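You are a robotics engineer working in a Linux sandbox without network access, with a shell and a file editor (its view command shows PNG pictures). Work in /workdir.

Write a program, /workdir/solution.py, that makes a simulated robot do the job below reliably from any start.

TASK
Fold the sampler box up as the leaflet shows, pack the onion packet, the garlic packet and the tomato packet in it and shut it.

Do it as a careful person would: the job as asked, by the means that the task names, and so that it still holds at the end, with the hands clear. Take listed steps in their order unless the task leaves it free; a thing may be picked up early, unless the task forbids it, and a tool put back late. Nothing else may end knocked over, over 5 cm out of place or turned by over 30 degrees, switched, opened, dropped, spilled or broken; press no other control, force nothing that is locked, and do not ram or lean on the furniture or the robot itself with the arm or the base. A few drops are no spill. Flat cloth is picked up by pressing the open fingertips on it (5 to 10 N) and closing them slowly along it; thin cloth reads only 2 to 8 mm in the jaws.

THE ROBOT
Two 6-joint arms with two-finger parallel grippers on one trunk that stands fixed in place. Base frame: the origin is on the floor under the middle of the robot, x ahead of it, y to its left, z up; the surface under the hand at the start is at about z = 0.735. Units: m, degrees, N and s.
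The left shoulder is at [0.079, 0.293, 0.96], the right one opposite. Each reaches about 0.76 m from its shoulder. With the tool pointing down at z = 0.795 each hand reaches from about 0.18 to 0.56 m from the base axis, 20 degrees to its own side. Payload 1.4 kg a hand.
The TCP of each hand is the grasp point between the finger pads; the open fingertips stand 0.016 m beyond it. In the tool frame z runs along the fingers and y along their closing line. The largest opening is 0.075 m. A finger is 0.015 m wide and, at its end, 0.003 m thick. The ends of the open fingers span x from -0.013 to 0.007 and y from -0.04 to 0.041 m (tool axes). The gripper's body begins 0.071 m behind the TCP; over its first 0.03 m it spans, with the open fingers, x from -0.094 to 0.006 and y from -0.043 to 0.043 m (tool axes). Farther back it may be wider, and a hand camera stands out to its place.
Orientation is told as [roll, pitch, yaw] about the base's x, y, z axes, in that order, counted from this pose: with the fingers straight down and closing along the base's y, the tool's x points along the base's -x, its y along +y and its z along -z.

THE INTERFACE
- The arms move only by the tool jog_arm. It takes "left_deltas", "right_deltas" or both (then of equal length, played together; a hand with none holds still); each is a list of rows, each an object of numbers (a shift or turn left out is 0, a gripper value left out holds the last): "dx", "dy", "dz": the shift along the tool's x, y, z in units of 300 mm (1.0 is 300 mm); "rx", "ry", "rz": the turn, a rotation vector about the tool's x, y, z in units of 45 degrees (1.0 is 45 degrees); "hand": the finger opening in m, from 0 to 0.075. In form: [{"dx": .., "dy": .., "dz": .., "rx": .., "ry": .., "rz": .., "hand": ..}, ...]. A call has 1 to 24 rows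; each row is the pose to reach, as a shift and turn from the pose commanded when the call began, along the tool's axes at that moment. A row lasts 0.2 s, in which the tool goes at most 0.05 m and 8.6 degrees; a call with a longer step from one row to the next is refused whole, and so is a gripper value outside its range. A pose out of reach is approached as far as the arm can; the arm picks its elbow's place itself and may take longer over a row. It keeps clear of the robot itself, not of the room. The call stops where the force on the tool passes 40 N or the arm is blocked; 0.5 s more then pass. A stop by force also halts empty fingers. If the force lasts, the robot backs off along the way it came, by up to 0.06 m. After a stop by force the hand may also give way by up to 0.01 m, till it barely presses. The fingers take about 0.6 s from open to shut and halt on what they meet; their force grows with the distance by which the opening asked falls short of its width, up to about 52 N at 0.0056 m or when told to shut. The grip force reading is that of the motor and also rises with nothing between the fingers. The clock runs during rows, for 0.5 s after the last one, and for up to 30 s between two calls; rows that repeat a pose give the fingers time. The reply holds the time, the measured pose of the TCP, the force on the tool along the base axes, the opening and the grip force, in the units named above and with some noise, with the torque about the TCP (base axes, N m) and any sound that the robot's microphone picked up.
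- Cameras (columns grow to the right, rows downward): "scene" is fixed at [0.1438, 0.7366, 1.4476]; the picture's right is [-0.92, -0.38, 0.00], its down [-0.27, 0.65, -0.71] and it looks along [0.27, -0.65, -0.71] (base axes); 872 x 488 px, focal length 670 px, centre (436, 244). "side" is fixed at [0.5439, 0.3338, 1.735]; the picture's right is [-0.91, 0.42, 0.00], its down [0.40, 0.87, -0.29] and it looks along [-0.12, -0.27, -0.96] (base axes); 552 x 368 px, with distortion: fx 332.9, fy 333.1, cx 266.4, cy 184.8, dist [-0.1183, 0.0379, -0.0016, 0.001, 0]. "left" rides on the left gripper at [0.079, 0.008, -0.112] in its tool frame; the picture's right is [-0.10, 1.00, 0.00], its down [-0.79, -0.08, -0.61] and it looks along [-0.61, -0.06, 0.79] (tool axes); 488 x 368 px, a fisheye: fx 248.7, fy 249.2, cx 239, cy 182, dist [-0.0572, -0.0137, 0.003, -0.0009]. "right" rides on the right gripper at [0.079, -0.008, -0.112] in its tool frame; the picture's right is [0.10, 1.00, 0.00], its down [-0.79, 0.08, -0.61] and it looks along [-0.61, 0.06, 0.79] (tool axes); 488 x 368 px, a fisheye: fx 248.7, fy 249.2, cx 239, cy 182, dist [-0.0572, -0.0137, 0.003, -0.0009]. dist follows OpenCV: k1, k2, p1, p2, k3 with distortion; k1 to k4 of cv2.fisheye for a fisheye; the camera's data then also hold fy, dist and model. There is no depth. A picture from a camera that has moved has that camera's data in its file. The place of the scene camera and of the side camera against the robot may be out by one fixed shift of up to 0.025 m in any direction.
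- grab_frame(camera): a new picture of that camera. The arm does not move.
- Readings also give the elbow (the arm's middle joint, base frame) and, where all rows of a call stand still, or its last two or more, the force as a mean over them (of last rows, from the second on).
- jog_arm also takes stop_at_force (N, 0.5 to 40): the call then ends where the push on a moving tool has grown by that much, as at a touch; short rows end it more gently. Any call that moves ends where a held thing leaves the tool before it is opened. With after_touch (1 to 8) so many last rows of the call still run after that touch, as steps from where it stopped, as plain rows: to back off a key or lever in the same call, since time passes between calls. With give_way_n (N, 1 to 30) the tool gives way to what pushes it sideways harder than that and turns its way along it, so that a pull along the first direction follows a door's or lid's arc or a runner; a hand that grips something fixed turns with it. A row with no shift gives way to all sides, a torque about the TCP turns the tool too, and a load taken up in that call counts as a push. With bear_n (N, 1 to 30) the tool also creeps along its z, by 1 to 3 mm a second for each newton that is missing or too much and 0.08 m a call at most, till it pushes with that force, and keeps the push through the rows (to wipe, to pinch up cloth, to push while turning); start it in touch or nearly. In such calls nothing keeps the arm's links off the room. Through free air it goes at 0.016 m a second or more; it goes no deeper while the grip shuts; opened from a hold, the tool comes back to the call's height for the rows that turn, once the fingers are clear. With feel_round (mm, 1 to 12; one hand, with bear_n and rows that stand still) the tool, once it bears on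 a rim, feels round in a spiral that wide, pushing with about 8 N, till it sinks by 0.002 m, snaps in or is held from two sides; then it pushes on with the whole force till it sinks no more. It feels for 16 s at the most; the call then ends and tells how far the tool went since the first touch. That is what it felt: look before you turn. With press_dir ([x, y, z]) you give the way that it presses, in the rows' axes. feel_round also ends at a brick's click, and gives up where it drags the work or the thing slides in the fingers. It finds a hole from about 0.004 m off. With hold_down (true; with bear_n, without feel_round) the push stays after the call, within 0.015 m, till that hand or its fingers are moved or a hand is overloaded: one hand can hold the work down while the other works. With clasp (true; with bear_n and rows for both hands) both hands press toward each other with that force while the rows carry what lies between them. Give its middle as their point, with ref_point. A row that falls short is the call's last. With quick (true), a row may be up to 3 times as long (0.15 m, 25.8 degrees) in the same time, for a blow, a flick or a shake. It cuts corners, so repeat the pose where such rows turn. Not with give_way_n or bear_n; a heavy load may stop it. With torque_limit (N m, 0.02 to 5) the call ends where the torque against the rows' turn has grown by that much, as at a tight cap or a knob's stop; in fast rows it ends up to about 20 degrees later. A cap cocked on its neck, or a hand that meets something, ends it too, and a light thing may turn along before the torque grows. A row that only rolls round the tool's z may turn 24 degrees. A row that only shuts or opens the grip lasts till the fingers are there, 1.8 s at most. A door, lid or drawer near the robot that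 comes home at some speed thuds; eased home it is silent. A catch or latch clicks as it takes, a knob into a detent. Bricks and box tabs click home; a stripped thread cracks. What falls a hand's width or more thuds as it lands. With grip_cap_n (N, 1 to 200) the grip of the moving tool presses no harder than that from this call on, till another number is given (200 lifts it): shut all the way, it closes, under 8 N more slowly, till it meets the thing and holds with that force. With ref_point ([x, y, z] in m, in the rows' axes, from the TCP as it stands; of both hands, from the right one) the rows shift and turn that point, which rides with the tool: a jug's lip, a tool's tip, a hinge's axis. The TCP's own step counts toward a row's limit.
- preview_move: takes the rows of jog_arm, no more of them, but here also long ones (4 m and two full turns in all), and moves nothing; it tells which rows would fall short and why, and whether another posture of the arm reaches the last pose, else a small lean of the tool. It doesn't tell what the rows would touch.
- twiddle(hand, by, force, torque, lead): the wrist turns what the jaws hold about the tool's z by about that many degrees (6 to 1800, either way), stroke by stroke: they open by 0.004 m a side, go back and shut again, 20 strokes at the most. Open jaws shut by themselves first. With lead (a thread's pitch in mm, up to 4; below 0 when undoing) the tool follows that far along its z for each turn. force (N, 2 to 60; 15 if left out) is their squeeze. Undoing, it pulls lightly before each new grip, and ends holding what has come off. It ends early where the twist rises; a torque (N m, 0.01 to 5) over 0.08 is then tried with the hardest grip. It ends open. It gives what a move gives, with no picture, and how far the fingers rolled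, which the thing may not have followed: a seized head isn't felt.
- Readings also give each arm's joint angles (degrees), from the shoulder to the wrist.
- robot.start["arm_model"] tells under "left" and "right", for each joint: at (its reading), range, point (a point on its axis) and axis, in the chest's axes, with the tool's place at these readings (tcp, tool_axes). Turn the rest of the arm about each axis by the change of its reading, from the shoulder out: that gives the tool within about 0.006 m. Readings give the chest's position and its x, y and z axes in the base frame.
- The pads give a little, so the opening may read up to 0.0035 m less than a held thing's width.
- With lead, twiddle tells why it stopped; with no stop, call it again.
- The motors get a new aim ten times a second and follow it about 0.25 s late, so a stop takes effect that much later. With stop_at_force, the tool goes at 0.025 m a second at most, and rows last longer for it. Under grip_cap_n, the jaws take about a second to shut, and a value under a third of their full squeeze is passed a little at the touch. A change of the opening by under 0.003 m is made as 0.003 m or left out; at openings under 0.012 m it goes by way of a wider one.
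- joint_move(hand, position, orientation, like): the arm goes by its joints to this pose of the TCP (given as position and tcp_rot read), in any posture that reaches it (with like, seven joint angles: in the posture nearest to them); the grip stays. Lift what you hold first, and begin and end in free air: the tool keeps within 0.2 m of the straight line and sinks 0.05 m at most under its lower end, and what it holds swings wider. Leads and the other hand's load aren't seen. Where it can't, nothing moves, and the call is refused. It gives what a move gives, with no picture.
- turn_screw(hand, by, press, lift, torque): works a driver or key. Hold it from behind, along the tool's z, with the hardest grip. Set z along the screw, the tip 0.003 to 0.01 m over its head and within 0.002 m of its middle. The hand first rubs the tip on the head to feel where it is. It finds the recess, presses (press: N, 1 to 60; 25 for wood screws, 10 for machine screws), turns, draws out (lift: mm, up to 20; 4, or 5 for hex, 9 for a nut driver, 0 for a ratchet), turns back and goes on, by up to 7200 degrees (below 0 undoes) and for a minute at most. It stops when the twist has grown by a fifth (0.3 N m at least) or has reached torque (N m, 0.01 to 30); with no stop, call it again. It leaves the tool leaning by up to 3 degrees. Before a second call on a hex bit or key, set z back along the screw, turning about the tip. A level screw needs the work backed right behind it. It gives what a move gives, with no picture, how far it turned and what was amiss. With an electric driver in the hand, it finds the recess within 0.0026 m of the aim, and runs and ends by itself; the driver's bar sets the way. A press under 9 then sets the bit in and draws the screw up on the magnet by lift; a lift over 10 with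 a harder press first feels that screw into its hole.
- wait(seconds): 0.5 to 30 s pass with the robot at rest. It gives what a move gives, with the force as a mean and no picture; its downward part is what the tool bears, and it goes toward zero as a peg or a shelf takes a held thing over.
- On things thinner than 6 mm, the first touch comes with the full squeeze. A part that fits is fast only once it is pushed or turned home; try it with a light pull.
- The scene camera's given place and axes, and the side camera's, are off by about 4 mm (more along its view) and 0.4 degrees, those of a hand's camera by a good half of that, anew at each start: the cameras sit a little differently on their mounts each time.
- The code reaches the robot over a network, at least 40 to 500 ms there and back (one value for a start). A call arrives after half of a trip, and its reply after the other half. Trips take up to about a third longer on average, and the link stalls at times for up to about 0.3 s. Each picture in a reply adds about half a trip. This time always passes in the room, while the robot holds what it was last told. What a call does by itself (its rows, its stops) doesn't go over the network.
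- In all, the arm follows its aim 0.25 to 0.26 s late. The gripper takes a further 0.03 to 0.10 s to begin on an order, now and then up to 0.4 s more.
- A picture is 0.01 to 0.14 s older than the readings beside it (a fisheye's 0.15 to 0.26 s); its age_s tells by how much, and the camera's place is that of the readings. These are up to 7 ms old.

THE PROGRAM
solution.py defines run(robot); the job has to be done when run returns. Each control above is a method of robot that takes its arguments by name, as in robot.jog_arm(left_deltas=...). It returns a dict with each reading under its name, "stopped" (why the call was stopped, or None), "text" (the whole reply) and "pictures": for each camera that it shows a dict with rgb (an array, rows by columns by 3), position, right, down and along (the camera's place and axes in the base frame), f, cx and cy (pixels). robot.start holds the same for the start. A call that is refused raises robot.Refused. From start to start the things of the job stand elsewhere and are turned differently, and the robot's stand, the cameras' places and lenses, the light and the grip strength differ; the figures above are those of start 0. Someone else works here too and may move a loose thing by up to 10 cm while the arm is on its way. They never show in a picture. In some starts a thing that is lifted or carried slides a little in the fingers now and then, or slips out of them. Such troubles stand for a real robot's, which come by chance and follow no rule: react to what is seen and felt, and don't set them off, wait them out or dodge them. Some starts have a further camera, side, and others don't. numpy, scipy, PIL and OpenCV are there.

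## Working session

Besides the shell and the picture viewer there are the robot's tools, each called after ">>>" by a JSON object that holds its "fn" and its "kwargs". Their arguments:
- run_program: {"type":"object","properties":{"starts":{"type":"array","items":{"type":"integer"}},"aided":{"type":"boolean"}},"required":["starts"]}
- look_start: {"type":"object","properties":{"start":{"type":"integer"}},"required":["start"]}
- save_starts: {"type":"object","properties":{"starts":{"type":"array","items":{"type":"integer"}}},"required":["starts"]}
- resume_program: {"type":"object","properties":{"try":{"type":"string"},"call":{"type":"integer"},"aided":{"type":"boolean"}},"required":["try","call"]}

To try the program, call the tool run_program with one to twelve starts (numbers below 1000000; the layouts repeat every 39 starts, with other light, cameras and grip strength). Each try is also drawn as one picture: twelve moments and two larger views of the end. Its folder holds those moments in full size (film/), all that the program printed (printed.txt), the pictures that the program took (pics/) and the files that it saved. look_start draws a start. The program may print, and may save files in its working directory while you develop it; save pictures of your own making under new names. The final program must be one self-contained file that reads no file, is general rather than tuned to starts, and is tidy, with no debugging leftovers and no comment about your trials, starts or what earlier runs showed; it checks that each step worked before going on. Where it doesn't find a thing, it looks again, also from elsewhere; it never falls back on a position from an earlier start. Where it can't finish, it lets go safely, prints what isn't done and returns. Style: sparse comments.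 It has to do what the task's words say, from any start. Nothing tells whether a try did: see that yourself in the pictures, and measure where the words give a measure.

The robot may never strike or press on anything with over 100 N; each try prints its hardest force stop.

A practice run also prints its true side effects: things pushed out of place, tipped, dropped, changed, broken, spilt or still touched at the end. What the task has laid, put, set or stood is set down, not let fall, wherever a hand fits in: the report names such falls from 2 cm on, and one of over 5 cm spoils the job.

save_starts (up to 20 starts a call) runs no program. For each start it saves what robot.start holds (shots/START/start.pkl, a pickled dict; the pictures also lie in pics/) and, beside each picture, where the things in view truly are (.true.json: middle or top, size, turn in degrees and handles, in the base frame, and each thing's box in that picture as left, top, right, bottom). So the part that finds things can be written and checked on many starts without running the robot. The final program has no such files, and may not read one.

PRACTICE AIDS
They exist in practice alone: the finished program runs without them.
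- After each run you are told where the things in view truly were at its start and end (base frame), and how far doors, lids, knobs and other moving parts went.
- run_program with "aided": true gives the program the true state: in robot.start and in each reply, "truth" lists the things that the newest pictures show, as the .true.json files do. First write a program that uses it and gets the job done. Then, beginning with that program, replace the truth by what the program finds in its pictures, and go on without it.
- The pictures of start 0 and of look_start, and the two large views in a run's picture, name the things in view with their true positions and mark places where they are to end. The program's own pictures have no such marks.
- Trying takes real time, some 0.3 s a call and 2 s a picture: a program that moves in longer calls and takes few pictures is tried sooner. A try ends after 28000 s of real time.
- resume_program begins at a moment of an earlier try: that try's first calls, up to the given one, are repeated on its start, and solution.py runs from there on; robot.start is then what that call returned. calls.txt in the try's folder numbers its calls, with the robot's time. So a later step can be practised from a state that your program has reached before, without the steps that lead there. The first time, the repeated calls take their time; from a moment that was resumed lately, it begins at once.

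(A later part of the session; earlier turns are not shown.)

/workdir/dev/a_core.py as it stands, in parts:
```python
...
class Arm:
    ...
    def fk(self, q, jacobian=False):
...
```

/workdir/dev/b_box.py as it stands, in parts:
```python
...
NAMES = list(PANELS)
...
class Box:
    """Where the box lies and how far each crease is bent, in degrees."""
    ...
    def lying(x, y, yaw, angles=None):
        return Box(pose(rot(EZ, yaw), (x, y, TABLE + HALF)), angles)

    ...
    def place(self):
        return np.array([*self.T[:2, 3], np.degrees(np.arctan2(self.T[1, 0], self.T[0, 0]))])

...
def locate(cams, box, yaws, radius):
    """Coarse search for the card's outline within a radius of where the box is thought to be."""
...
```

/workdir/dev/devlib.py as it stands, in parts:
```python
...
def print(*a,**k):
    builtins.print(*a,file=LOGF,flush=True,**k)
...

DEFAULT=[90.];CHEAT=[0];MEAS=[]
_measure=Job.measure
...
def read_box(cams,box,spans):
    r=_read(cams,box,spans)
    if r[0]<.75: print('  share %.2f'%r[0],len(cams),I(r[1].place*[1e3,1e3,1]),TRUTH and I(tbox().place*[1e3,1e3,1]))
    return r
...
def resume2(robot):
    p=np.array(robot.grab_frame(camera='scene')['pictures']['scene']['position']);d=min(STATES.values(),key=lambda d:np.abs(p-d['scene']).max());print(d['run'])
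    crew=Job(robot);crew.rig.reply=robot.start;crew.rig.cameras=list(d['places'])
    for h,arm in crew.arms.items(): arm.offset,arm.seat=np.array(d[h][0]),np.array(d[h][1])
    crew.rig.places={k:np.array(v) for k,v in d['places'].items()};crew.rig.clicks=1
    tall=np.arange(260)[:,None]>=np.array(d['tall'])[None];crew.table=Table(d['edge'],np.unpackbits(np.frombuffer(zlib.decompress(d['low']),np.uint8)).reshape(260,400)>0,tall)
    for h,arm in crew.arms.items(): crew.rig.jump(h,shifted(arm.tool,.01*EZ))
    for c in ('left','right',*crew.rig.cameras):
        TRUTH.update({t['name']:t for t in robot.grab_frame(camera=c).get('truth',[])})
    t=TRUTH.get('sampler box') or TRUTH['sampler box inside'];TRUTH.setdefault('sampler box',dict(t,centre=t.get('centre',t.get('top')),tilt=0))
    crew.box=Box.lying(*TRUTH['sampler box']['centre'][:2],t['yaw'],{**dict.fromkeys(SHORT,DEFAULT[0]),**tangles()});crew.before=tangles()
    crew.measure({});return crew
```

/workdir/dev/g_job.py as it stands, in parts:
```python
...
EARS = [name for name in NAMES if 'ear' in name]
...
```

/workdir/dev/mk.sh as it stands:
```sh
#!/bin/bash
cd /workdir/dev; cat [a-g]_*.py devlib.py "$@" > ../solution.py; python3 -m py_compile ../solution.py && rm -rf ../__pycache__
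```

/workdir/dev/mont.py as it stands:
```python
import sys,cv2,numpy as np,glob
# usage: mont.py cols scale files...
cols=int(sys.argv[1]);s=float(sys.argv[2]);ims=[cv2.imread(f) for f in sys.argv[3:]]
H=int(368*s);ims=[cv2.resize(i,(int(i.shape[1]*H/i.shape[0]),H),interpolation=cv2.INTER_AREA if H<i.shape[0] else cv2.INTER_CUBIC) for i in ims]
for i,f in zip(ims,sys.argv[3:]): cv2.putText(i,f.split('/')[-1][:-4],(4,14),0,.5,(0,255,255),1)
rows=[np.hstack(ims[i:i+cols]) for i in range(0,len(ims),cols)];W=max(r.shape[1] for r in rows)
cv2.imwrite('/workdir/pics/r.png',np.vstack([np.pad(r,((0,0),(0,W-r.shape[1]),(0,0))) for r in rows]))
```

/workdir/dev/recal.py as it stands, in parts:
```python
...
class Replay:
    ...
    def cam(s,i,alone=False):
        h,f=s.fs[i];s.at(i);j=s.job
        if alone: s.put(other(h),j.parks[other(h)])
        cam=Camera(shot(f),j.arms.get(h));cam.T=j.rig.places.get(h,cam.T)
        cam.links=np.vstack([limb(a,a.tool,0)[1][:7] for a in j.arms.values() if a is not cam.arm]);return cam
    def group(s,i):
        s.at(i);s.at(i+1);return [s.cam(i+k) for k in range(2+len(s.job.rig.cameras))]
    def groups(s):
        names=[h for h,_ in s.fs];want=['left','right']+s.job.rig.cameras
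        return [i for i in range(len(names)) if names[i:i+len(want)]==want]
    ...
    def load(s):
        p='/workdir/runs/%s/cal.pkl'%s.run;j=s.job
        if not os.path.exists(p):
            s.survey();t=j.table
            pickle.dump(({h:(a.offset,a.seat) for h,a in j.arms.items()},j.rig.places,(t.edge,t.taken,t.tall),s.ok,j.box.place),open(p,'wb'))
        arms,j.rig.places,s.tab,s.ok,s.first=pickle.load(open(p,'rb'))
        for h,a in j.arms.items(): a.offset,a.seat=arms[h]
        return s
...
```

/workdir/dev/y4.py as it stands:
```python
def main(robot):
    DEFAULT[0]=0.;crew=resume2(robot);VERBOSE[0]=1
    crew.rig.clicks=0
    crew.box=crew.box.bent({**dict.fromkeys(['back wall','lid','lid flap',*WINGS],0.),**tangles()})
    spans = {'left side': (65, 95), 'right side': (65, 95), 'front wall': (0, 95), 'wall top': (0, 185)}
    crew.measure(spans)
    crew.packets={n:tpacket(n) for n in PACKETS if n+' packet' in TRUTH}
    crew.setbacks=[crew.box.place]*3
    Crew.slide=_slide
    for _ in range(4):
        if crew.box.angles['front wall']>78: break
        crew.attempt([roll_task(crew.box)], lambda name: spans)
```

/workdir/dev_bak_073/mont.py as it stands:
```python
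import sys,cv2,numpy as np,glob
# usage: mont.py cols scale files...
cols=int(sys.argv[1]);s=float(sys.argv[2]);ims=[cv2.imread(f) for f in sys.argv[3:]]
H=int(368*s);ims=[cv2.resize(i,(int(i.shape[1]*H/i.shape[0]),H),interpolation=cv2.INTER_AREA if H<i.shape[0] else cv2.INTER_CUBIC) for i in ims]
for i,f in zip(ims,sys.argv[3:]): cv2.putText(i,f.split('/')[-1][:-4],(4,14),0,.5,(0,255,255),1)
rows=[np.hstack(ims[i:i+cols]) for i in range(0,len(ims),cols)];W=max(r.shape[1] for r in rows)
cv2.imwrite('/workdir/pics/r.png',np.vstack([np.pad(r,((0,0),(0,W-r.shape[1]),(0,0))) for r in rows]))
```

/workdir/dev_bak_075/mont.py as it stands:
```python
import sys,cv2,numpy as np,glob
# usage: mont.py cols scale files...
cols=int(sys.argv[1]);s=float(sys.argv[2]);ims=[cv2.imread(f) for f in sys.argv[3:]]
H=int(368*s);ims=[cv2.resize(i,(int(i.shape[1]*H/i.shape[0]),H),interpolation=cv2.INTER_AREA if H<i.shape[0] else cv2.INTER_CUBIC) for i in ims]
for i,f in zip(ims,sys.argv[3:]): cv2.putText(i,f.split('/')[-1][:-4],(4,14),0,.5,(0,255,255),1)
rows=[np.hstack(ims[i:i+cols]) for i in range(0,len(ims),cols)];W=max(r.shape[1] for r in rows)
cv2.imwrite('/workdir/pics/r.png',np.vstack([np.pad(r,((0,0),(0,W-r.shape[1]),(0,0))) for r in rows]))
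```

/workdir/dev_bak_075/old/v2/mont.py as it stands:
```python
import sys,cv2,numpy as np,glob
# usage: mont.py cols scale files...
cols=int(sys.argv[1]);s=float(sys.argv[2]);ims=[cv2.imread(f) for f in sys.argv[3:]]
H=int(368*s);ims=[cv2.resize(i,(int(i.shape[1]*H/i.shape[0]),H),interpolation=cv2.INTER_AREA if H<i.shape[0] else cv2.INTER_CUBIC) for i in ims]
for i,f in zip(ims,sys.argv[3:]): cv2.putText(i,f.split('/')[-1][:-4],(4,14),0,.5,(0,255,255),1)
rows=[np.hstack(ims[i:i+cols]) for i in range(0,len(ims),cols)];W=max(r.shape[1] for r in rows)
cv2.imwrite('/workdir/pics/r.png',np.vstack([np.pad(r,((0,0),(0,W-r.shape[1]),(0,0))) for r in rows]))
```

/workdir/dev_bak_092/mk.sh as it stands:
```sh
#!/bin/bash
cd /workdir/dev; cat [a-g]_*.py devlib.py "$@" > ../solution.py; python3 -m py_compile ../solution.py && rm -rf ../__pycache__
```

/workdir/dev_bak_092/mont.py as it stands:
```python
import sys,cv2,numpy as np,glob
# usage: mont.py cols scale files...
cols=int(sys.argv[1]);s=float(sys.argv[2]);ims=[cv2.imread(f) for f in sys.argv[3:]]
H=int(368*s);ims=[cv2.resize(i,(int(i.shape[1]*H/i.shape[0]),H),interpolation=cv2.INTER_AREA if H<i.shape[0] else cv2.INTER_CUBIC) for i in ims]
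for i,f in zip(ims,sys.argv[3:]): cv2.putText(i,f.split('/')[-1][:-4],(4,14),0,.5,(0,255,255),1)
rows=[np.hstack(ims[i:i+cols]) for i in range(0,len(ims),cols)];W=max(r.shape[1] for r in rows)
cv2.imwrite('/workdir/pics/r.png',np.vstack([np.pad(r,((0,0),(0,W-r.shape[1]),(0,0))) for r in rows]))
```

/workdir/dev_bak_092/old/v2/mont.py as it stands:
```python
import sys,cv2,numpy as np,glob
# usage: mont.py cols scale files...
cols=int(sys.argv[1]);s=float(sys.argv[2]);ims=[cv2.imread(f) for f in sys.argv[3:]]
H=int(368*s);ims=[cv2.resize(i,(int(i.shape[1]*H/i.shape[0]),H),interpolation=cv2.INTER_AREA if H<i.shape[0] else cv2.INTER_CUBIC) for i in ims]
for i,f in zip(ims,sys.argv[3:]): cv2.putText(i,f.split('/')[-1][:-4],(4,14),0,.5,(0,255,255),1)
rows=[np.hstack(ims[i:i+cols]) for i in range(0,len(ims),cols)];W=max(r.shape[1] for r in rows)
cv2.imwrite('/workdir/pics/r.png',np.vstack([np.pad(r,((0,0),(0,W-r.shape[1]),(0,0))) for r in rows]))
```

>>> {"fn": "resume_program", "kwargs": {"try": "111_start400004", "call": 581, "aided": true}}

```text
start 400004: the program ran to its end; ended at 958 s after 27 calls; force stops 0; side effects: none; picture: runs/114_start400004/film.png
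truly, at the start (base frame, m): sampler box middle [0.342, 0.111, 0.736], turned -12.0 degrees; onion packet middle [0.524, -0.096, 0.751], turned -150.0 degrees; sampler box inside top [0.342, 0.112, 0.738], turned -12.0 degrees; garlic packet middle [0.45, -0.144, 0.751], turned -147.0 degrees; tomato packet middle [0.376, -0.191, 0.751], turned -144.0 degrees; sampler box front wall middle [0.322, 0.02, 0.736], turned to -0.0 degrees (shut 90.0, open 0.0); sampler box left side middle [0.224, 0.136, 0.736], turned to 0.0 degrees (shut 90.0, open 0.0); sampler box wall top middle [0.317, -0.006, 0.736], turned to -0.0 degrees (shut 90.0, open 0.0); sampler box back wall middle [0.361, 0.201, 0.736], turned to -0.0 degrees (shut 90.0, open 0.0); packet tray middle [0.45, -0.144, 0.74], turned 123.0 degrees; sampler box left front ear middle [0.204, 0.043, 0.736], turned to -0.0 degrees (shut 90.0, open 0.0); sampler box inner wall middle [0.311, -0.032, 0.736], turned to 0.0 degrees (shut 90.0, open 0.0); sampler box right side middle [0.459, 0.085, 0.736], turned to 0.0 degrees (shut 90.0, open 0.0); sampler box left back ear middle [0.244, 0.226, 0.736], turned to 0.0 degrees (shut 90.0, open 0.0); sampler box right front ear middle [0.439, -0.007, 0.736], turned to -0.0 degrees (shut 90.0, open 0.0); sampler box right back ear middle [0.478, 0.176, 0.736], turned to 0.0 degrees (shut 90.0, open 0.0)
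truly, at the end (base frame, m): sampler box middle [0.349, 0.134, 0.737], turned 1.0 degrees; onion packet middle [0.524, -0.096, 0.751], turned -150.0 degrees; sampler box inside top [0.349, 0.136, 0.738], turned 1.0 degrees; garlic packet middle [0.45, -0.144, 0.751], turned -147.0 degrees; tomato packet middle [0.376, -0.191, 0.751], turned -144.0 degrees; sampler box inner wall middle [0.352, 0.031, 0.798], turned to 3.1 degrees (shut 90.0, open 0.0); sampler box left back ear middle [0.271, 0.208, 0.764], turned to 67.8 degrees (shut 90.0, open 0.0); sampler box left side middle [0.248, 0.132, 0.76], turned to 78.7 degrees (shut 90.0, open 0.0); sampler box left front ear middle [0.278, 0.059, 0.765], turned to 74.3 degrees (shut 90.0, open 0.0); sampler box right back ear middle [0.423, 0.211, 0.764], turned to 69.9 degrees (shut 90.0, open 0.0); sampler box wall top middle [0.352, 0.03, 0.771], turned to 48.3 degrees (shut 90.0, open 0.0); sampler box front wall middle [0.352, 0.048, 0.752], turned to 41.6 degrees (shut 90.0, open 0.0); sampler box right side middle [0.45, 0.137, 0.76], turned to 80.4 degrees (shut 90.0, open 0.0); sampler box back wall middle [0.347, 0.227, 0.737], turned to -0.0 degrees (shut 90.0, open 0.0); sampler box right front ear middle [0.424, 0.063, 0.764], turned to 76.0 degrees (shut 90.0, open 0.0); sampler box lid middle [0.345, 0.315, 0.736], turned to 0.0 degrees (shut 90.0, open 0.0)
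truly, parts that move: sampler box front wall turns from 90 (shut) to 0 (open) degrees: -0 at the start, -0 to 93.7 on the way, 41.6 at the end; sampler box left side turns from 90 (shut) to 0 (open) degrees: 0 at the start, 0 to 91.7 on the way, 78.7 at the end; sampler box wall top turns from 90 (shut) to 0 (open) degrees: -0 at the start, -0 to 98.7 on the way, 48.3 at the end; sampler box back wall turns from 90 (shut) to 0 (open) degrees: -0 at the start, -0 to 0.3 on the way, -0 at the end; sampler box left front ear turns from 90 (shut) to 0 (open) degrees: -0 at the start, -0 to 116.1 on the way, 74.3 at the end; sampler box inner wall turns from 90 (shut) to 0 (open) degrees: 0 at the start, -0.9 to 15.8 on the way, 3.1 at the end; sampler box right side turns from 90 (shut) to 0 (open) degrees: 0 at the start, 0 to 91.6 on the way, 80.4 at the end; sampler box left back ear turns from 90 (shut) to 0 (open) degrees: 0 at the start, 0 to 67.9 on the way, 67.8 at the end
```

```bash
cd /workdir/runs && cut -c1-200 114_start400004/log.txt | sed 's/ cpu.*//' | head -60
```

```text
111_start400004
  share 0.55 6 345,125,1 349,134,1
  share 0.55 6 345,125,1 349,134,1
  share 0.59 4 346,130,1 349,134,1
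  share 0.59 4 346,130,1 349,134,1
  share 0.51 4 351,126,1 349,134,1
  share 0.48 4 354,126,2 349,134,1
Traceback (most recent call last):
  File "solution.py", line 2262, in run
    try: main(robot)
         ~~~~^^^^^^^
  File "solution.py", line 2352, in main
    DEFAULT[0]=0.;crew=resume2(robot);VERBOSE[0]=1
                       ~~~~~~~^^^^^^^
  File "solution.py", line 2350, in resume2
    crew.measure({});return crew
    ~~~~~~~~~~~~^^^^
  File "solution.py", line 2307, in measure
    n=len(CAMS);before=crew.box;t0=time.process_time();_measure(crew,spans,*a,**k);b=crew.box
                                                       ~~~~~~~~^^^^^^^^^^^^^^^^^^^
  File "solution.py", line 1885, in measure
    raise Trouble('the box is not to be made out')
<run_path>.Trouble: the box is not to be made out
```

```bash
cd /workdir/dev && sed -i "s/{\*\*dict.fromkeys(SHORT,DEFAULT\[0\]),\*\*tangles()});crew.before/{**dict.fromkeys(SHORT,DEFAULT[0]),**GIVEN,**tangles()});crew.before/; s/^DEFAULT=/GIVEN={};DEFAULT=/" devlib.py && sed -i "s/    DEFAULT\[0\]=0.;crew/    GIVEN.update({**dict.fromkeys(EARS,70.),'left side':79.,'right side':80.,'front wall':42.,'wall top':48.,'inner wall':3.});DEFAULT[0]=0.;crew/" y4.py && ./mk.sh y4.py st.py
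```

```text
(no output)
```

>>> {"fn": "resume_program", "kwargs": {"try": "111_start400004", "call": 581, "aided": true}}

```text
start 400004: the program ran to its end; ended at 1058 s after 89 calls; force stops 0; side effects: none; picture: runs/115_start400004/film.png
truly, at the start (base frame, m): sampler box middle [0.342, 0.111, 0.736], turned -12.0 degrees; onion packet middle [0.524, -0.096, 0.751], turned -150.0 degrees; sampler box inside top [0.342, 0.112, 0.738], turned -12.0 degrees; garlic packet middle [0.45, -0.144, 0.751], turned -147.0 degrees; tomato packet middle [0.376, -0.191, 0.751], turned -144.0 degrees; sampler box front wall middle [0.322, 0.02, 0.736], turned to -0.0 degrees (shut 90.0, open 0.0); sampler box left side middle [0.224, 0.136, 0.736], turned to 0.0 degrees (shut 90.0, open 0.0); sampler box wall top middle [0.317, -0.006, 0.736], turned to -0.0 degrees (shut 90.0, open 0.0); sampler box back wall middle [0.361, 0.201, 0.736], turned to -0.0 degrees (shut 90.0, open 0.0); packet tray middle [0.45, -0.144, 0.74], turned 123.0 degrees; sampler box left front ear middle [0.204, 0.043, 0.736], turned to -0.0 degrees (shut 90.0, open 0.0); sampler box inner wall middle [0.311, -0.032, 0.736], turned to 0.0 degrees (shut 90.0, open 0.0); sampler box right side middle [0.459, 0.085, 0.736], turned to 0.0 degrees (shut 90.0, open 0.0); sampler box left back ear middle [0.244, 0.226, 0.736], turned to 0.0 degrees (shut 90.0, open 0.0); sampler box right front ear middle [0.439, -0.007, 0.736], turned to -0.0 degrees (shut 90.0, open 0.0); sampler box right back ear middle [0.478, 0.176, 0.736], turned to 0.0 degrees (shut 90.0, open 0.0)
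truly, at the end (base frame, m): sampler box middle [0.426, 0.132, 0.736], turned -35.0 degrees; onion packet middle [0.524, -0.096, 0.751], turned -150.0 degrees; sampler box inside top [0.427, 0.134, 0.738], turned -35.0 degrees; garlic packet middle [0.45, -0.144, 0.751], turned -147.0 degrees; tomato packet middle [0.376, -0.191, 0.751], turned -144.0 degrees; sampler box wall top middle [0.389, 0.078, 0.784], turned to 86.7 degrees (shut 90.0, open 0.0); sampler box inner wall middle [0.391, 0.081, 0.761], turned to 92.4 degrees (shut 90.0, open 0.0); sampler box front wall middle [0.387, 0.075, 0.76], turned to 89.4 degrees (shut 90.0, open 0.0); sampler box left side middle [0.347, 0.187, 0.76], turned to 89.1 degrees (shut 90.0, open 0.0); sampler box right side middle [0.506, 0.077, 0.76], turned to 89.1 degrees (shut 90.0, open 0.0); sampler box left back ear middle [0.41, 0.236, 0.76], turned to 67.8 degrees (shut 90.0, open 0.0); sampler box right back ear middle [0.528, 0.153, 0.76], turned to 69.8 degrees (shut 90.0, open 0.0); sampler box back wall middle [0.479, 0.209, 0.737], turned to 0.1 degrees (shut 90.0, open 0.0); packet tray middle [0.45, -0.144, 0.74], turned 123.0 degrees; sampler box lid middle [0.528, 0.281, 0.737], turned to -0.1 degrees (shut 90.0, open 0.0); sampler box left lid wing middle [0.44, 0.345, 0.737], turned to 0.3 degrees (shut 90.0, open 0.0)
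truly, parts that move: sampler box front wall turns from 90 (shut) to 0 (open) degrees: -0 at the start, -0 to 92.4 on the way, 89.4 at the end; sampler box left side turns from 90 (shut) to 0 (open) degrees: 0 at the start, 0 to 90 on the way, 89.1 at the end; sampler box wall top turns from 90 (shut) to 0 (open) degrees: -0 at the start, -0 to 98.3 on the way, 86.7 at the end; sampler box back wall turns from 90 (shut) to 0 (open) degrees: -0 at the start, -1 to 0.3 on the way, 0.1 at the end; sampler box left front ear turns from 90 (shut) to 0 (open) degrees: -0 at the start, -0 to 111.1 on the way, 89.6 at the end; sampler box inner wall turns from 90 (shut) to 0 (open) degrees: 0 at the start, 0 to 110.8 on the way, 92.4 at the end; sampler box right side turns from 90 (shut) to 0 (open) degrees: 0 at the start, 0 to 90.1 on the way, 89.1 at the end; sampler box left back ear turns from 90 (shut) to 0 (open) degrees: 0 at the start, 0 to 67.8 on the way, 67.8 at the end
```

```bash
cd /workdir/runs && cut -c1-200 115_start400004/log.txt | sed 's/ cpu.*//' | head -60
```

```text
111_start400004
  =  | off:  | 349,134,1 err -3,-9,0 tilt 0
  = LS80/79 RS81/80 F40/42 T52/48 | off:  | 349,134,1 err -3,-5,0 tilt 0
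  seen onion 164,-243,5 true 171,-233,5 -151 0
  seen garlic 87,-290,5 true 96,-280,5 -148 0
  seen tomato 15,-334,5 true 21,-325,5 -145 0
> left side left z 6,-42,-90 x 3,91,-42 hold None err -6,-5,0 t 978.1
   jaw 44.9/44.0 g0 e -1,1,0 F 1,-1,4 x 0 lag 5 
   jaw 2.3/3.0 g28 e 1,-1,0 F -1,0,4 x 0 lag 6 LS84 LF80
   jaw 2.3/3.0 g28 e 3,-3,1 F -4,0,1 x 0 lag 3 LS84 LF79
   jaw 40.3/40.0 g0 e 4,-3,1 F 0,0,-3 x 0 lag 10 
  =  | off:  | 426,132,-35 err -6,-8,0 tilt 0
> inner wall right z 26,42,-87 x -97,11,-23 hold -30,40,3 err -3,-8,0 t 1009.1
   jaw 50.4/50.0 g0 e 2,0,1 F -1,0,4 x 0 lag 10 
   jaw 60.3/60.0 g0 e 1,-1,1 F 1,-11,4 x 0 lag 19 LS82 RS82 LF111 RF110 F92 T67 I8
   jaw 57.5/57.0 g1 e 0,-3,-1 F -1,-9,6 x 0 lag 47 LS90 RS90 LF90 RF90 F90 T98 I22
   jaw 38.2/35.0 g2 e -1,-6,-2 F 1,-8,5 x 0 lag 49 LS90 RS90 LF90 RF90 F90 T98 I53
   jaw 20.4/23.3 g14 e 0,-6,1 F 0,-13,1 x 0 lag 10 LS90 RS90 LF90 RF90 F90 T97 I60
   jaw 18.1/10.0 g26 e 2,1,4 F 0,7,2 x 0 lag 3 LS89 RS89 LF90 RF90 F90 T88 I73
   jaw 15.3/10.0 g51 e 2,1,4 F 0,6,2 x 0 lag 3 LS89 RS89 LF90 RF90 F90 T78 I88
   jaw 16.0/10.0 g9 e 2,0,8 F 0,6,7 x 0 lag 18 LS89 RS89 LF90 RF90 F90 T78 I88
   jaw 8.4/10.0 g52 e 1,-3,7 F 0,0,5 x 0 lag 18 LS88 RS88 LF90 RF90 F90 T69 I111
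   jaw 9.2/10.0 g10 e -1,-7,-10 F 0,2,17 x 0 lag 90 LS89 RS89 LF90 RF90 F90 T87 I93 heard: click, click
   jaw 9.2/10.0 g10 e 2,-4,-5 F 0,-7,2 x 0 lag 5 LS89 RS89 LF90 RF90 F90 T87 I93
   jaw 30.2/30.0 g0 e 4,-2,-4 F 1,-1,-3 x 0 lag 20 LS89 RS89 LF90 RF90 F89 T87 I92
  = LS91/89 RS89/89 F88/89 T109/87 | off: LF74/90 RF76/90 I81/92 | 426,132,-35 err -4,-7,0 tilt 0
```

```bash
cd /workdir/dev && cat > t47.py <<'E'
from recal import *
r=Replay('111_start400004').load()
print(r.ok,[np.round(np.degrees(a.offset),1) for a in r.job.arms.values()])
num=lambda i:int(os.path.basename(r.fs[i][1]).split('_')[0])
box=Box.lying(.383,.188,0,{**dict.fromkeys(NAMES[1:],0.),**dict.fromkeys(EARS,70.),'left side':79.,'right side':80.,'front wall':42.,'wall top':30.})
spans = {'left side': (65, 95), 'right side': (65, 95), 'front wall': (0, 95), 'wall top': (0, 185)}
for i in r.groups():
    if 455<num(i)<830:
        names=[h for h,_ in r.fs]
        cams=[r.cam(i-2),r.cam(i-1)] if names[i-2:i]==['left','right'] else []
        cams+=r.group(i)
        share,b=read_box(cams,box,spans)
        if share<.75:
            moved=locate(cams[-4:],b,b.place[2]+np.arange(-42,43,6),.18)
            share,b=max((share,b),read_box(cams,moved,spans),key=lambda f:f[0])
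        box=b
        print(num(i),round(share,2),np.round(b.place*[1e3,1e3,1]),{k:round(b.angles[k]) for k in spans},flush=True)
E
python3 t47.py; cd /workdir/runs/111_start400004/pics; ls | awk -F_ '$1>=612 && $1<=680' | grep png | tr '\n' ' '
```

```text
0.8957903090279221 [array([ 1.9, -2.5,  2.3, -2.2,  0.4,  1.9]), array([-1.5,  1.8, -0.9,  4.3,  1.6, -3.6])]
457 0.9 [380. 180.  -0.] {'left side': 73, 'right side': 74, 'front wall': 41, 'wall top': 31}
500 0.92 [380. 204.  -2.] {'left side': 86, 'right side': 81, 'front wall': 48, 'wall top': 34}
526 0.88 [344. 128.   1.] {'left side': 82, 'right side': 81, 'front wall': 45, 'wall top': 51}
569 0.93 [346. 127.   0.] {'left side': 81, 'right side': 82, 'front wall': 42, 'wall top': 60}
612 0.93 [346. 129.   0.] {'left side': 81, 'right side': 83, 'front wall': 38, 'wall top': 48}
639 0.89 [346. 129.   1.] {'left side': 81, 'right side': 82, 'front wall': 38, 'wall top': 51}
666 0.88 [345. 128.   1.] {'left side': 81, 'right side': 81, 'front wall': 40, 'wall top': 38}
693 0.88 [346. 128.   1.] {'left side': 81, 'right side': 81, 'front wall': 40, 'wall top': 38}
720 0.88 [345. 128.   1.] {'left side': 81, 'right side': 81, 'front wall': 39, 'wall top': 50}
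752 0.88 [345. 127.   1.] {'left side': 81, 'right side': 81, 'front wall': 40, 'wall top': 37}
779 0.87 [345. 128.   1.] {'left side': 81, 'right side': 81, 'front wall': 40, 'wall top': 38}
806 0.88 [346. 128.   1.] {'left side': 81, 'right side': 81, 'front wall': 39, 'wall top': 49}
612_left.png 613_right.png 614_scene.png 615_side.png 618_right.png 621_right.png 624_left.png 625_scene.png 635_left.png 636_right.png 639_left.png 640_right.png 641_scene.png 642_side.png 645_right.png 648_right.png 651_left.png 652_scene.png 662_left.png 663_right.png 666_left.png 667_right.png 668_scene.png 669_side.png 672_right.png 675_right.png 678_left.png 679_scene.png 
```

```bash
cd /workdir/runs/111_start400004/pics; python3 /workdir/dev/mont.py 4 0.9 624_left.png 635_left.png 651_left.png 662_left.png 678_left.png 689_left.png 958_left.png 969_left.png
```

```text
(no output)
```

View /workdir/pics/r.png

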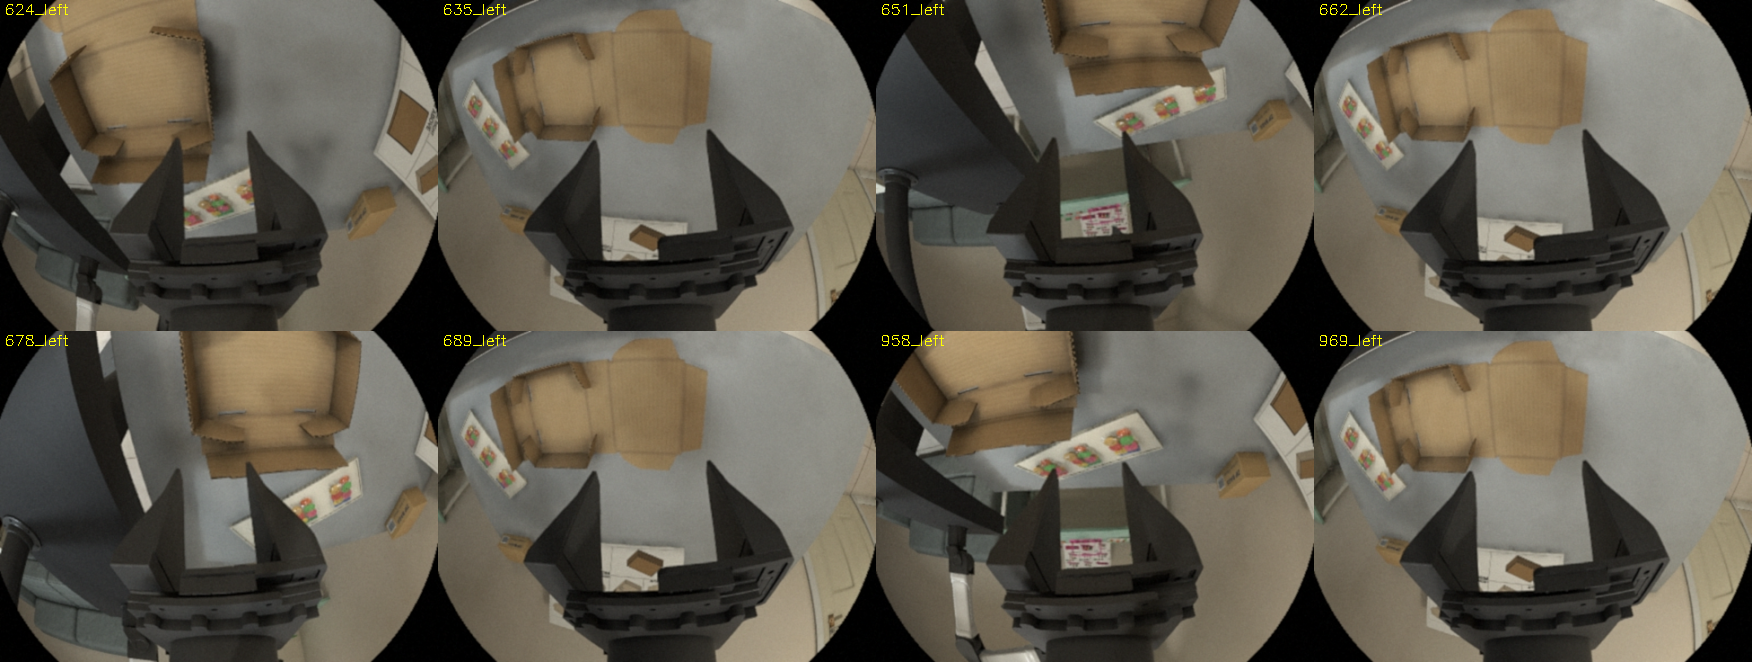

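```bash
cd /workdir && cat > solution.py <<'E'
def run(robot):
    s=robot.start
    print(s['text'][:900])
    for c in ('left','scene','side'): robot.grab_frame(camera=c)
E
```

```text
(no output)
```

>>> {"fn": "resume_program", "kwargs": {"try": "111_start400004", "call": 593}}

```text
start 400004: the program ran to its end; ended at 954 s after 3 calls; force stops 0; side effects: none; picture: runs/116_start400004/film.png
truly, at the start (base frame, m): sampler box middle [0.342, 0.111, 0.736], turned -12.0 degrees; onion packet middle [0.524, -0.096, 0.751], turned -150.0 degrees; sampler box inside top [0.342, 0.112, 0.738], turned -12.0 degrees; garlic packet middle [0.45, -0.144, 0.751], turned -147.0 degrees; tomato packet middle [0.376, -0.191, 0.751], turned -144.0 degrees; sampler box front wall middle [0.322, 0.02, 0.736], turned to -0.0 degrees (shut 90.0, open 0.0); sampler box left side middle [0.224, 0.136, 0.736], turned to 0.0 degrees (shut 90.0, open 0.0); sampler box wall top middle [0.317, -0.006, 0.736], turned to -0.0 degrees (shut 90.0, open 0.0); sampler box back wall middle [0.361, 0.201, 0.736], turned to -0.0 degrees (shut 90.0, open 0.0); packet tray middle [0.45, -0.144, 0.74], turned 123.0 degrees; sampler box left front ear middle [0.204, 0.043, 0.736], turned to -0.0 degrees (shut 90.0, open 0.0); sampler box inner wall middle [0.311, -0.032, 0.736], turned to 0.0 degrees (shut 90.0, open 0.0); sampler box right side middle [0.459, 0.085, 0.736], turned to 0.0 degrees (shut 90.0, open 0.0); sampler box left back ear middle [0.244, 0.226, 0.736], turned to 0.0 degrees (shut 90.0, open 0.0); sampler box right front ear middle [0.439, -0.007, 0.736], turned to -0.0 degrees (shut 90.0, open 0.0); sampler box right back ear middle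 [0.478, 0.176, 0.736], turned to 0.0 degrees (shut 90.0, open 0.0)
truly, at the end (base frame, m): sampler box middle [0.349, 0.134, 0.737], turned 1.0 degrees; onion packet middle [0.524, -0.096, 0.751], turned -150.0 degrees; sampler box inside top [0.349, 0.136, 0.738], turned 1.0 degrees; garlic packet middle [0.45, -0.144, 0.751], turned -147.0 degrees; tomato packet middle [0.376, -0.191, 0.751], turned -144.0 degrees; sampler box right side middle [0.45, 0.137, 0.76], turned to 80.4 degrees (shut 90.0, open 0.0); sampler box right back ear middle [0.423, 0.211, 0.764], turned to 69.9 degrees (shut 90.0, open 0.0); sampler box right front ear middle [0.424, 0.063, 0.764], turned to 76.0 degrees (shut 90.0, open 0.0); sampler box front wall middle [0.352, 0.048, 0.752], turned to 41.6 degrees (shut 90.0, open 0.0); sampler box back wall middle [0.347, 0.227, 0.737], turned to -0.0 degrees (shut 90.0, open 0.0); sampler box inner wall middle [0.352, 0.031, 0.798], turned to 3.1 degrees (shut 90.0, open 0.0); sampler box wall top middle [0.352, 0.03, 0.771], turned to 48.3 degrees (shut 90.0, open 0.0); sampler box right lid wing middle [0.455, 0.32, 0.737], turned to 0.1 degrees (shut 90.0, open 0.0); sampler box left back ear middle [0.271, 0.208, 0.764], turned to 67.8 degrees (shut 90.0, open 0.0); sampler box left front ear middle [0.278, 0.059, 0.765], turned to 74.3 degrees (shut 90.0, open 0.0); sampler box left side middle [0.248, 0.132, 0.76], turned to 78.7 degrees (shut 90.0, open 0.0)
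truly, parts that move: sampler box front wall turns from 90 (shut) to 0 (open) degrees: -0 at the start, -0 to 41.6 on the way, 41.6 at the end; sampler box left side turns from 90 (shut) to 0 (open) degrees: 0 at the start, 0 to 78.7 on the way, 78.7 at the end; sampler box wall top turns from 90 (shut) to 0 (open) degrees: -0 at the start, -0 to 48.3 on the way, 48.3 at the end; sampler box back wall turns from 90 (shut) to 0 (open) degrees: -0 at the start, -0 to -0 on the way, -0 at the end; sampler box left front ear turns from 90 (shut) to 0 (open) degrees: -0 at the start, -0 to 74.3 on the way, 74.3 at the end; sampler box inner wall turns from 90 (shut) to 0 (open) degrees: 0 at the start, 0 to 3.1 on the way, 3.1 at the end; sampler box right side turns from 90 (shut) to 0 (open) degrees: 0 at the start, 0 to 80.4 on the way, 80.4 at the end; sampler box left back ear turns from 90 (shut) to 0 (open) degrees: 0 at the start, 0 to 67.8 on the way, 67.8 at the end
t: 953.1
left_position: [0.4481, 0.1464, 0.8006]
left_tcp_rot: [-6.1, -7.3, -88.1]
left_force: [0.3, 0.0, 2.9]
left_mean force: [0.14, 0.58, 1.88]
left_wrist_torque: [-0.02, 0.06, -0.03]
left_opening: 0.0
left_grip_force: 0.0
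left_joint angles: [23.4, 46.9, 0.0, 79.2, 56.3, 80.8, -65.3]
left_elbow: [0.2551, 0.2161, 1.14]
right_position: [0.3156, -0.313, 0.9785]
right_tcp_rot: [16.5, -10.8, -8.9]
right_force: [5.3, 0.2, 1.5]
right_mean force: [4.73, 0.03, 1.39]
right_wrist_torque: [-0.03, -0.06, -0.06]
right_opening: 0.0745
right_grip_force: 0.1
right_joint angles: [-13.3, -3.3, 0.0, 108.8, 65.1, 72.7, -4.6]
right_elbow: [0.0641, -0.301, 1.2242]
chest position: [-0.0, -0.0001, 0.9599]
chest axes: [[1.0, 0.0, 0.0], [0.0, 1.0, 0.0], [0.0, 0.0, 1.0]]
```

```bash
cd /workdir/runs/116_start400004/pics; cp /workdir/final_111.py /workdir/solution.py; ls; python3 - <<'E'
import cv2,glob,numpy as np
l=cv2.imread(sorted(glob.glob('*_left.png'))[-1]);s=cv2.imread(sorted(glob.glob('*_scene.png'))[-1])[120:400,300:620];d=cv2.imread(sorted(glob.glob('*_side.png'))[-1])[80:300,200:450]
cv2.imwrite('/workdir/pics/r.png',np.hstack([cv2.resize(x,(int(x.shape[1]*480/x.shape[0]),480),interpolation=cv2.INTER_CUBIC) for x in (l,s,d)]))
E
```

```text
652_left.json
652_left.png
653_scene.json
653_scene.png
654_side.json
654_side.png
```

View /workdir/pics/r.png

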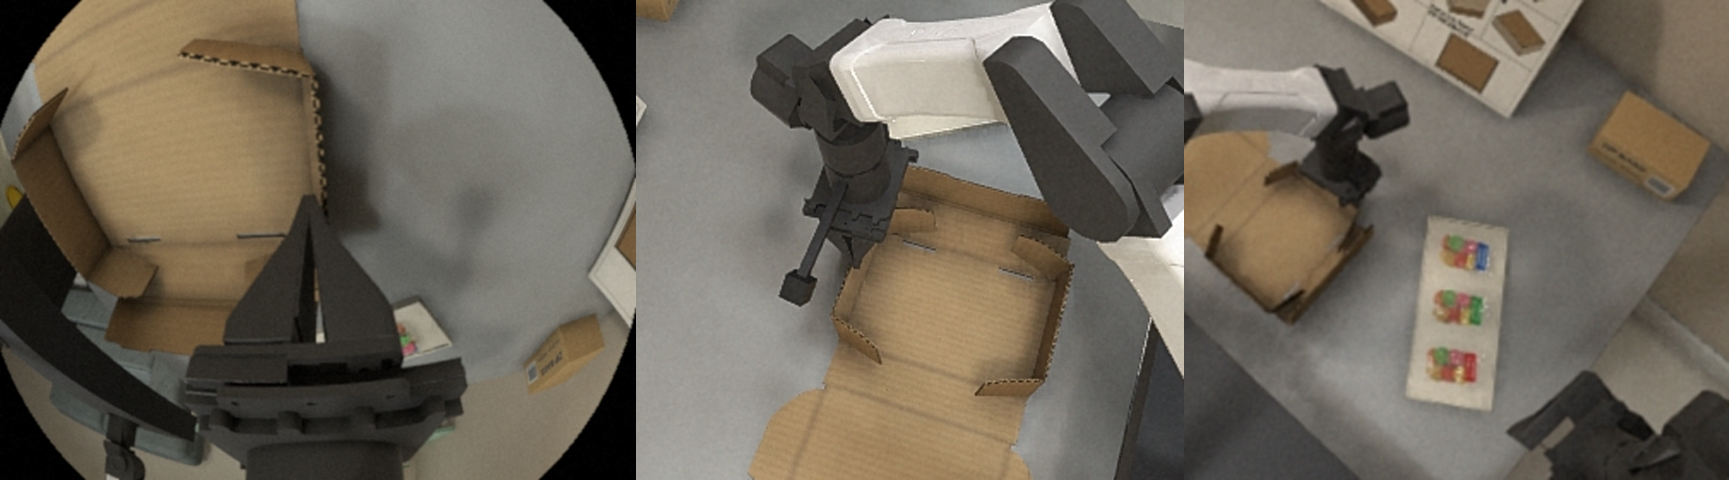

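```bash
cd /workdir/dev && sed -n '/- arms/,/- cameras/p' a_core.py; cat > t48.py <<'E'
from recal import *
r=Replay('111_start400004').load()
a=r.job.arms['left'];q=np.radians([23.4,46.9,79.2,56.3,80.8,-65.3])
print(a.fk(q)[:3,3],a.fk(q+a.offset)[:3,3])
E
python3 t48.py; python3 - <<'E'
import pickle,numpy as np
s,LOG,CAMS,MEAS=pickle.load(open('/workdir/runs/115_start400004/log.pkl','rb'))
for e in LOG:
    r=e['r']
    if 975<r['t']<990: print(r['t'],r['left_position'],r['left_opening'],np.round(e['arms']['left']['tool'][:3,3],3),np.round(e['arms']['left']['goal'][:3,3],3))
E
```

```text
# ---------------------------------------------------------------- arms

class Way:
    """A point of a path: tool pose, opening, the force to exert at the tool's point `at`, the box as it will be.
    `order` is the opening to ask for where the jaws are to squeeze; `aid` tells the other hand's part (see Holds)."""

    def __init__(self, T, jaw=0.0, force=(0, 0, 0), box=None, at=TIP, speed=None, torque=0, order=None, aid=None):
        self.T, self.jaw, self.force, self.box, self.at, self.speed = T, jaw, np.array(force, float), box, at, speed
        self.torque, self.order, self.aid = np.zeros(3) + torque, order, aid
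        self.wrench = np.r_[force, np.cross(T[:3, :3] @ at, force) + torque]

    @property
    def grip(self):
        return self.jaw if self.order is None else self.order

    def but(self, **changes):
        return Way(**{**{k: v for k, v in vars(self).items() if k != 'wrench'}, **changes})

    def moved(self, G):
        return self.but(T=G @ self.T, force=G[:3, :3] @ self.force, torque=G[:3, :3] @ self.torque)

    def free(self, shift=(0, 0, 0)):
        return Way(shifted(self.T, shift), self.jaw, box=self.box, order=self.order)

    def back(self, distance):
        return self.free(distance * unit(EZ - self.T[:3, 2]))


class Arm:
    """Kinematics of one arm, its commanded pose and what is known of its errors."""

    def __init__(self, name, start):
        model, chest = start['arm_model'][name], np.array(start['chest position'])
        self.name = name
        self.at = np.radians(model['at'])[JOINTS]
        self.limits = np.radians(model['range'])[JOINTS]
        self.points = np.array(model['point'])[JOINTS] + chest
        self.axes = unit(np.array(model['axis'])[JOINTS])
        self.home = pose(Rot.from_matrix(np.array(model['tool_axes']).T).as_matrix(), np.array(model['tcp']) + chest)
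        self.offset, self.seat = np.zeros(6), np.eye(4)
        self.lag = LAG.copy()
        self.read(start)
        self.let_go()

    def read(self, reply):
        n = self.name
        self.seen = pose(Rot.from_euler('xyz', reply[n + '_tcp_rot'], degrees=True).as_matrix() @ DOWN, reply[n + '_position'])
        coarse = np.radians(reply[n + '_joint angles'])[JOINTS]
        self.q = (coarse + self.ik(self.seen, coarse)[0]) / 2
        self.opening = reply[n + '_opening']
        self.force = np.array(reply.get(n + '_mean force', reply[n + '_force']))

    def fk(self, q, jacobian=False):
        R, t, A, P = np.broadcast_to(np.eye(3), q.shape[:-1] + (3, 3)), 0, [], []
        for axis, point, turn in zip(self.axes, self.points, np.moveaxis(q - self.at, -1, 0)):
            A.append(R @ axis)
            P.append(R @ point + t)
            R = R @ turned(axis, turn)
            t = P[-1] - R @ point
        T = pose(R, t) @ self.home
        if not jacobian:
            return T
        A, D = np.stack(A, -1), T[..., :3, 3:] - np.stack(P, -1)
        return T, np.concatenate([np.cross(A, D, axis=-2), A], -2)

    def ik(self, T, q):
        for _ in range(40):
            now, J = self.fk(q, True)
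            e = np.r_[T[:3, 3] - now[:3, 3], logm(T[:3, :3] @ now[:3, :3].T)]
            if np.abs(e).max() < 2e-5:
                return q, True
            step = np.linalg.solve(J.T @ J + 1e-5 * np.eye(6), J.T @ e)
            q = q + step * min(1, 0.4 / np.abs(step).max())
        return q, False

    def joints_for(self, T, q):
        q, ok = self.ik(T, q + self.offset)
        return q - self.offset, ok

    def reaching(self, T, q):
        """Joint angles within their limits that put the tool at a pose or close by."""
        q, ok = self.joints_for(T, q)
        within = np.clip(q, self.limits[:, 0] + 0.02, self.limits[:, 1] - 0.02)
        if not ok or np.abs(within - q).max() > 0.12:
            raise Trouble('the %s arm cannot reach %s' % (self.name, np.round(T[:3, 3], 3)))
        return within

    @property
    def tool(self):
        return self.fk(self.q + self.offset)

    @property
    def goal(self):
        return self.fk(self.q_goal + self.offset)

    def lead(self, way):
        return np.where(way > 0, self.lag[1], -self.lag[0]) * way

    def learn(self):
        """At rest in free air, each joint's error shows how it lags here in the direction it last went."""
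        self.lag = np.clip(self.lag + (np.outer([-1, 1], self.way) > 0.9) * (self.q_goal - self.q), LAG - 0.02, LAG + 0.02)

    def row(self, T):
        D = inv(self.cmd) @ T
        return dict(zip(('dx', 'dy', 'dz', 'rx', 'ry', 'rz'), np.r_[D[:3, 3] / 0.3, logm(D[:3, :3]) * 4 / np.pi].tolist()))

    def let_go(self):
        """After a call that was cut short, the command of either arm is about where it stands."""
        self.cmd, self.q_cmd, self.q_goal, self.synced = self.seen, self.q, self.q, False
        self.way, self.wrench, self.jaw = np.zeros(6), np.zeros(6), self.opening

    def bearable(self, q, wrench):
        """How far the joints yield to a load, and the share of it at which the arm does not yet count as blocked."""
        J = self.fk(q, True)[1]
        yielding = (J * wrench[..., None]).sum(-2) / STIFFNESS
        share = 1 / np.maximum(1, np.linalg.norm((J[..., :3, :] * yielding[..., None, :]).sum(-1), axis=-1) / 0.095)
        return yielding * share[..., None], share

    def sag(self, q, wrench):
        return self.bearable(q, wrench)[0] if wrench.any() else 0


class Rig:
    """Moves both arms along paths, leading each joint by the lag that its friction causes."""

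    def __init__(self, robot):
        self.robot = robot
        self.arms = {h: Arm(h, robot.start) for h in HANDS}
        self.cameras = [c for c in ('scene', 'side') if c in robot.start['pictures']]
        self.places, self.clicks = {}, 0

    def take(self, reply):
        self.reply = reply
        self.clicks += sum(line.count('click') for line in reply['text'].splitlines() if 'heard' in line)
        for arm in self.arms.values():
            arm.read(reply)
        return reply

    def jump(self, hand, T):
        """An absolute move, after which the commanded pose is known again."""
        arm = self.arms[hand]
        q, _ = arm.joints_for(T, arm.q)
        cmd = arm.fk(q)
        angles = Rot.from_matrix(cmd[:3, :3] @ DOWN).as_euler('xyz', degrees=True)
        try:
            self.take(self.robot.joint_move(hand=hand, position=cmd[:3, 3].tolist(), orientation=angles.tolist()))
        except self.robot.Refused as refusal:
            raise Trouble(str(refusal))
        arm.cmd, arm.q_cmd, arm.q_goal, arm.wrench, arm.synced = cmd, q, q, np.zeros(6), True
        arm.way = np.clip((q - arm.q) / arm.lag[1], -1, 1)

    def send(self, rows, **options):
        """rows: for each hand a list of (joint command, opening)."""
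        count = max(len(r) for r in rows.values())
        rows = {h: r + [r[-1]] * (count - len(r)) for h, r in rows.items()}
        last = {h: (self.arms[h].q_cmd, self.arms[h].cmd) for h in rows}
        steps = {h: [] for h in rows}
        for i in range(count):
            gaps = [gap(last[h][1], self.arms[h].fk(rows[h][i][0])) for h in rows]
            n = int(max(max(d / 0.045, a / 7.8) for d, a in gaps)) + 1
            for h in rows:
                q0, (q1, jaw) = last[h][0], rows[h][i]
                for k in range(1, n + 1):
                    q = q0 + (q1 - q0) * k / n
                    steps[h].append((q, self.arms[h].fk(q), jaw))
                last[h] = steps[h][-1][:2]
        for i in range(0, len(steps[next(iter(rows))]), 24):
            call = {}
            for h in rows:
                arm, call[h + '_deltas'] = self.arms[h], []
                for q, T, jaw in steps[h][i:i + 24]:
                    row = arm.row(T)
                    if abs(jaw - arm.jaw) > 1e-6:
                        row['hand'] = arm.jaw = float(np.clip(jaw, 0, 0.075))
                    call[h + '_deltas'].append(row)
                arm.q_cmd, arm.cmd = q, T
            try:
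                reply = self.take(self.robot.jog_arm(**call, **options))
                amiss = reply['stopped'] or next((line for line in reply['text'].splitlines() if 'out of reach' in line), None)
            except self.robot.Refused as refusal:
                amiss = str(refusal)
            if amiss:
                for arm in self.arms.values():
                    arm.let_go()
                raise Trouble(amiss)

    def move(self, speed=0.12, turn=35, squeeze=None, closing=0.08, **paths):
        """Follow equally long lists of Ways, with one hand or both."""
        last = {h: Way(self.arms[h].goal, self.arms[h].jaw, self.arms[h].wrench[:3]) for h in paths}
        for h in paths:
            last[h].wrench = self.arms[h].wrench
        q, steps = {h: self.arms[h].q_goal for h in paths}, {h: [] for h in paths}
        for ways in zip(*paths.values()):
            ways, seconds = dict(zip(paths, ways)), 0.1
            for h, way in ways.items():
                d, a = gap(last[h].T, way.T)
                d += np.linalg.norm(way.force - last[h].force) / 500
                seconds = max(seconds, d / (way.speed or speed), a / turn, abs(way.grip - last[h].grip) / closing)
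            n = int(seconds * 5 + 0.99)
            for h, way in ways.items():
                arm, old = self.arms[h], last[h]
                for s in np.arange(1, n + 1) / n:
                    q[h] = arm.reaching(blend(old.T, way.T, s), q[h])
                    grip = old.grip + (way.grip - old.grip) * s
                    grip = grip if grip > 0.016 else way.grip  # small steps near shut get lost
                    steps[h].append((q[h], grip, old.wrench + (way.wrench - old.wrench) * s))
            last = ways
        self.follow(steps, **({'grip_cap_n': squeeze} if squeeze else {}))

    def allowed(self, **paths):
        """Whether the robot would go through these Ways without falling short."""
        call = {}
        for h, ways in paths.items():
            arm, q, call[h + '_deltas'] = self.arms[h], self.arms[h].q_goal, []
            for way in ways[:24]:
                q, _ = arm.joints_for(way.T, q)
                call[h + '_deltas'].append(arm.row(arm.fk(q + arm.sag(q, 1.15 * way.wrench))))
        return 'would fall short' not in self.robot.preview_move(**call)['text']

    def follow(self, steps, **options):
        """steps: for each hand a list of (joint angles, opening, wrench to exert)."""
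        rows = {}
        for h in steps:
            arm, rows[h] = self.arms[h], []
            for q, jaw, wrench in steps[h]:
                arm.way = np.clip(arm.way + (q - arm.q_goal) / np.radians(0.12), -1, 1)
                rows[h].append((q + arm.lead(arm.way) + arm.sag(q, wrench), jaw))
                arm.q_goal, arm.wrench = q, wrench
            rows[h].append(rows[h][-1])
        self.send(rows, **options)

    def grip(self, hand, opening, **options):
        self.send({hand: [(self.arms[hand].q_cmd, opening)] * 2}, **options)

    def rest(self, seconds):
        self.take(self.robot.wait(seconds=seconds))

    def picture(self, camera):
        cam = Camera(self.robot.grab_frame(camera=camera)['pictures'][camera], self.arms.get(camera))
        cam.T = self.places.get(camera, cam.T)
        cam.links = np.vstack([limb(arm, arm.tool, 0)[1][:7] for arm in self.arms.values() if arm is not cam.arm])
        return cam


# ---------------------------------------------------------------- cameras
[0.4483563  0.14601211 0.8008579 ] [0.44441099 0.13303951 0.80932897]
978.1 [0.2525, 0.1072, 0.8526] 0.0449 [0.245 0.102 0.855] [0.244 0.103 0.854]
980.7 [0.2495, 0.1097, 0.8038] 0.0449 [0.242 0.105 0.807] [0.242 0.102 0.809]
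982.4 [0.2518, 0.1082, 0.7637] 0.0449 [0.244 0.103 0.769] [0.245 0.102 0.769]
986.3 [0.253, 0.1072, 0.7631] 0.0023 [0.245 0.102 0.768] [0.245 0.102 0.769]
988.0 [0.253, 0.1072, 0.7631] 0.0023 [0.245 0.102 0.768] [0.245 0.102 0.769]
```

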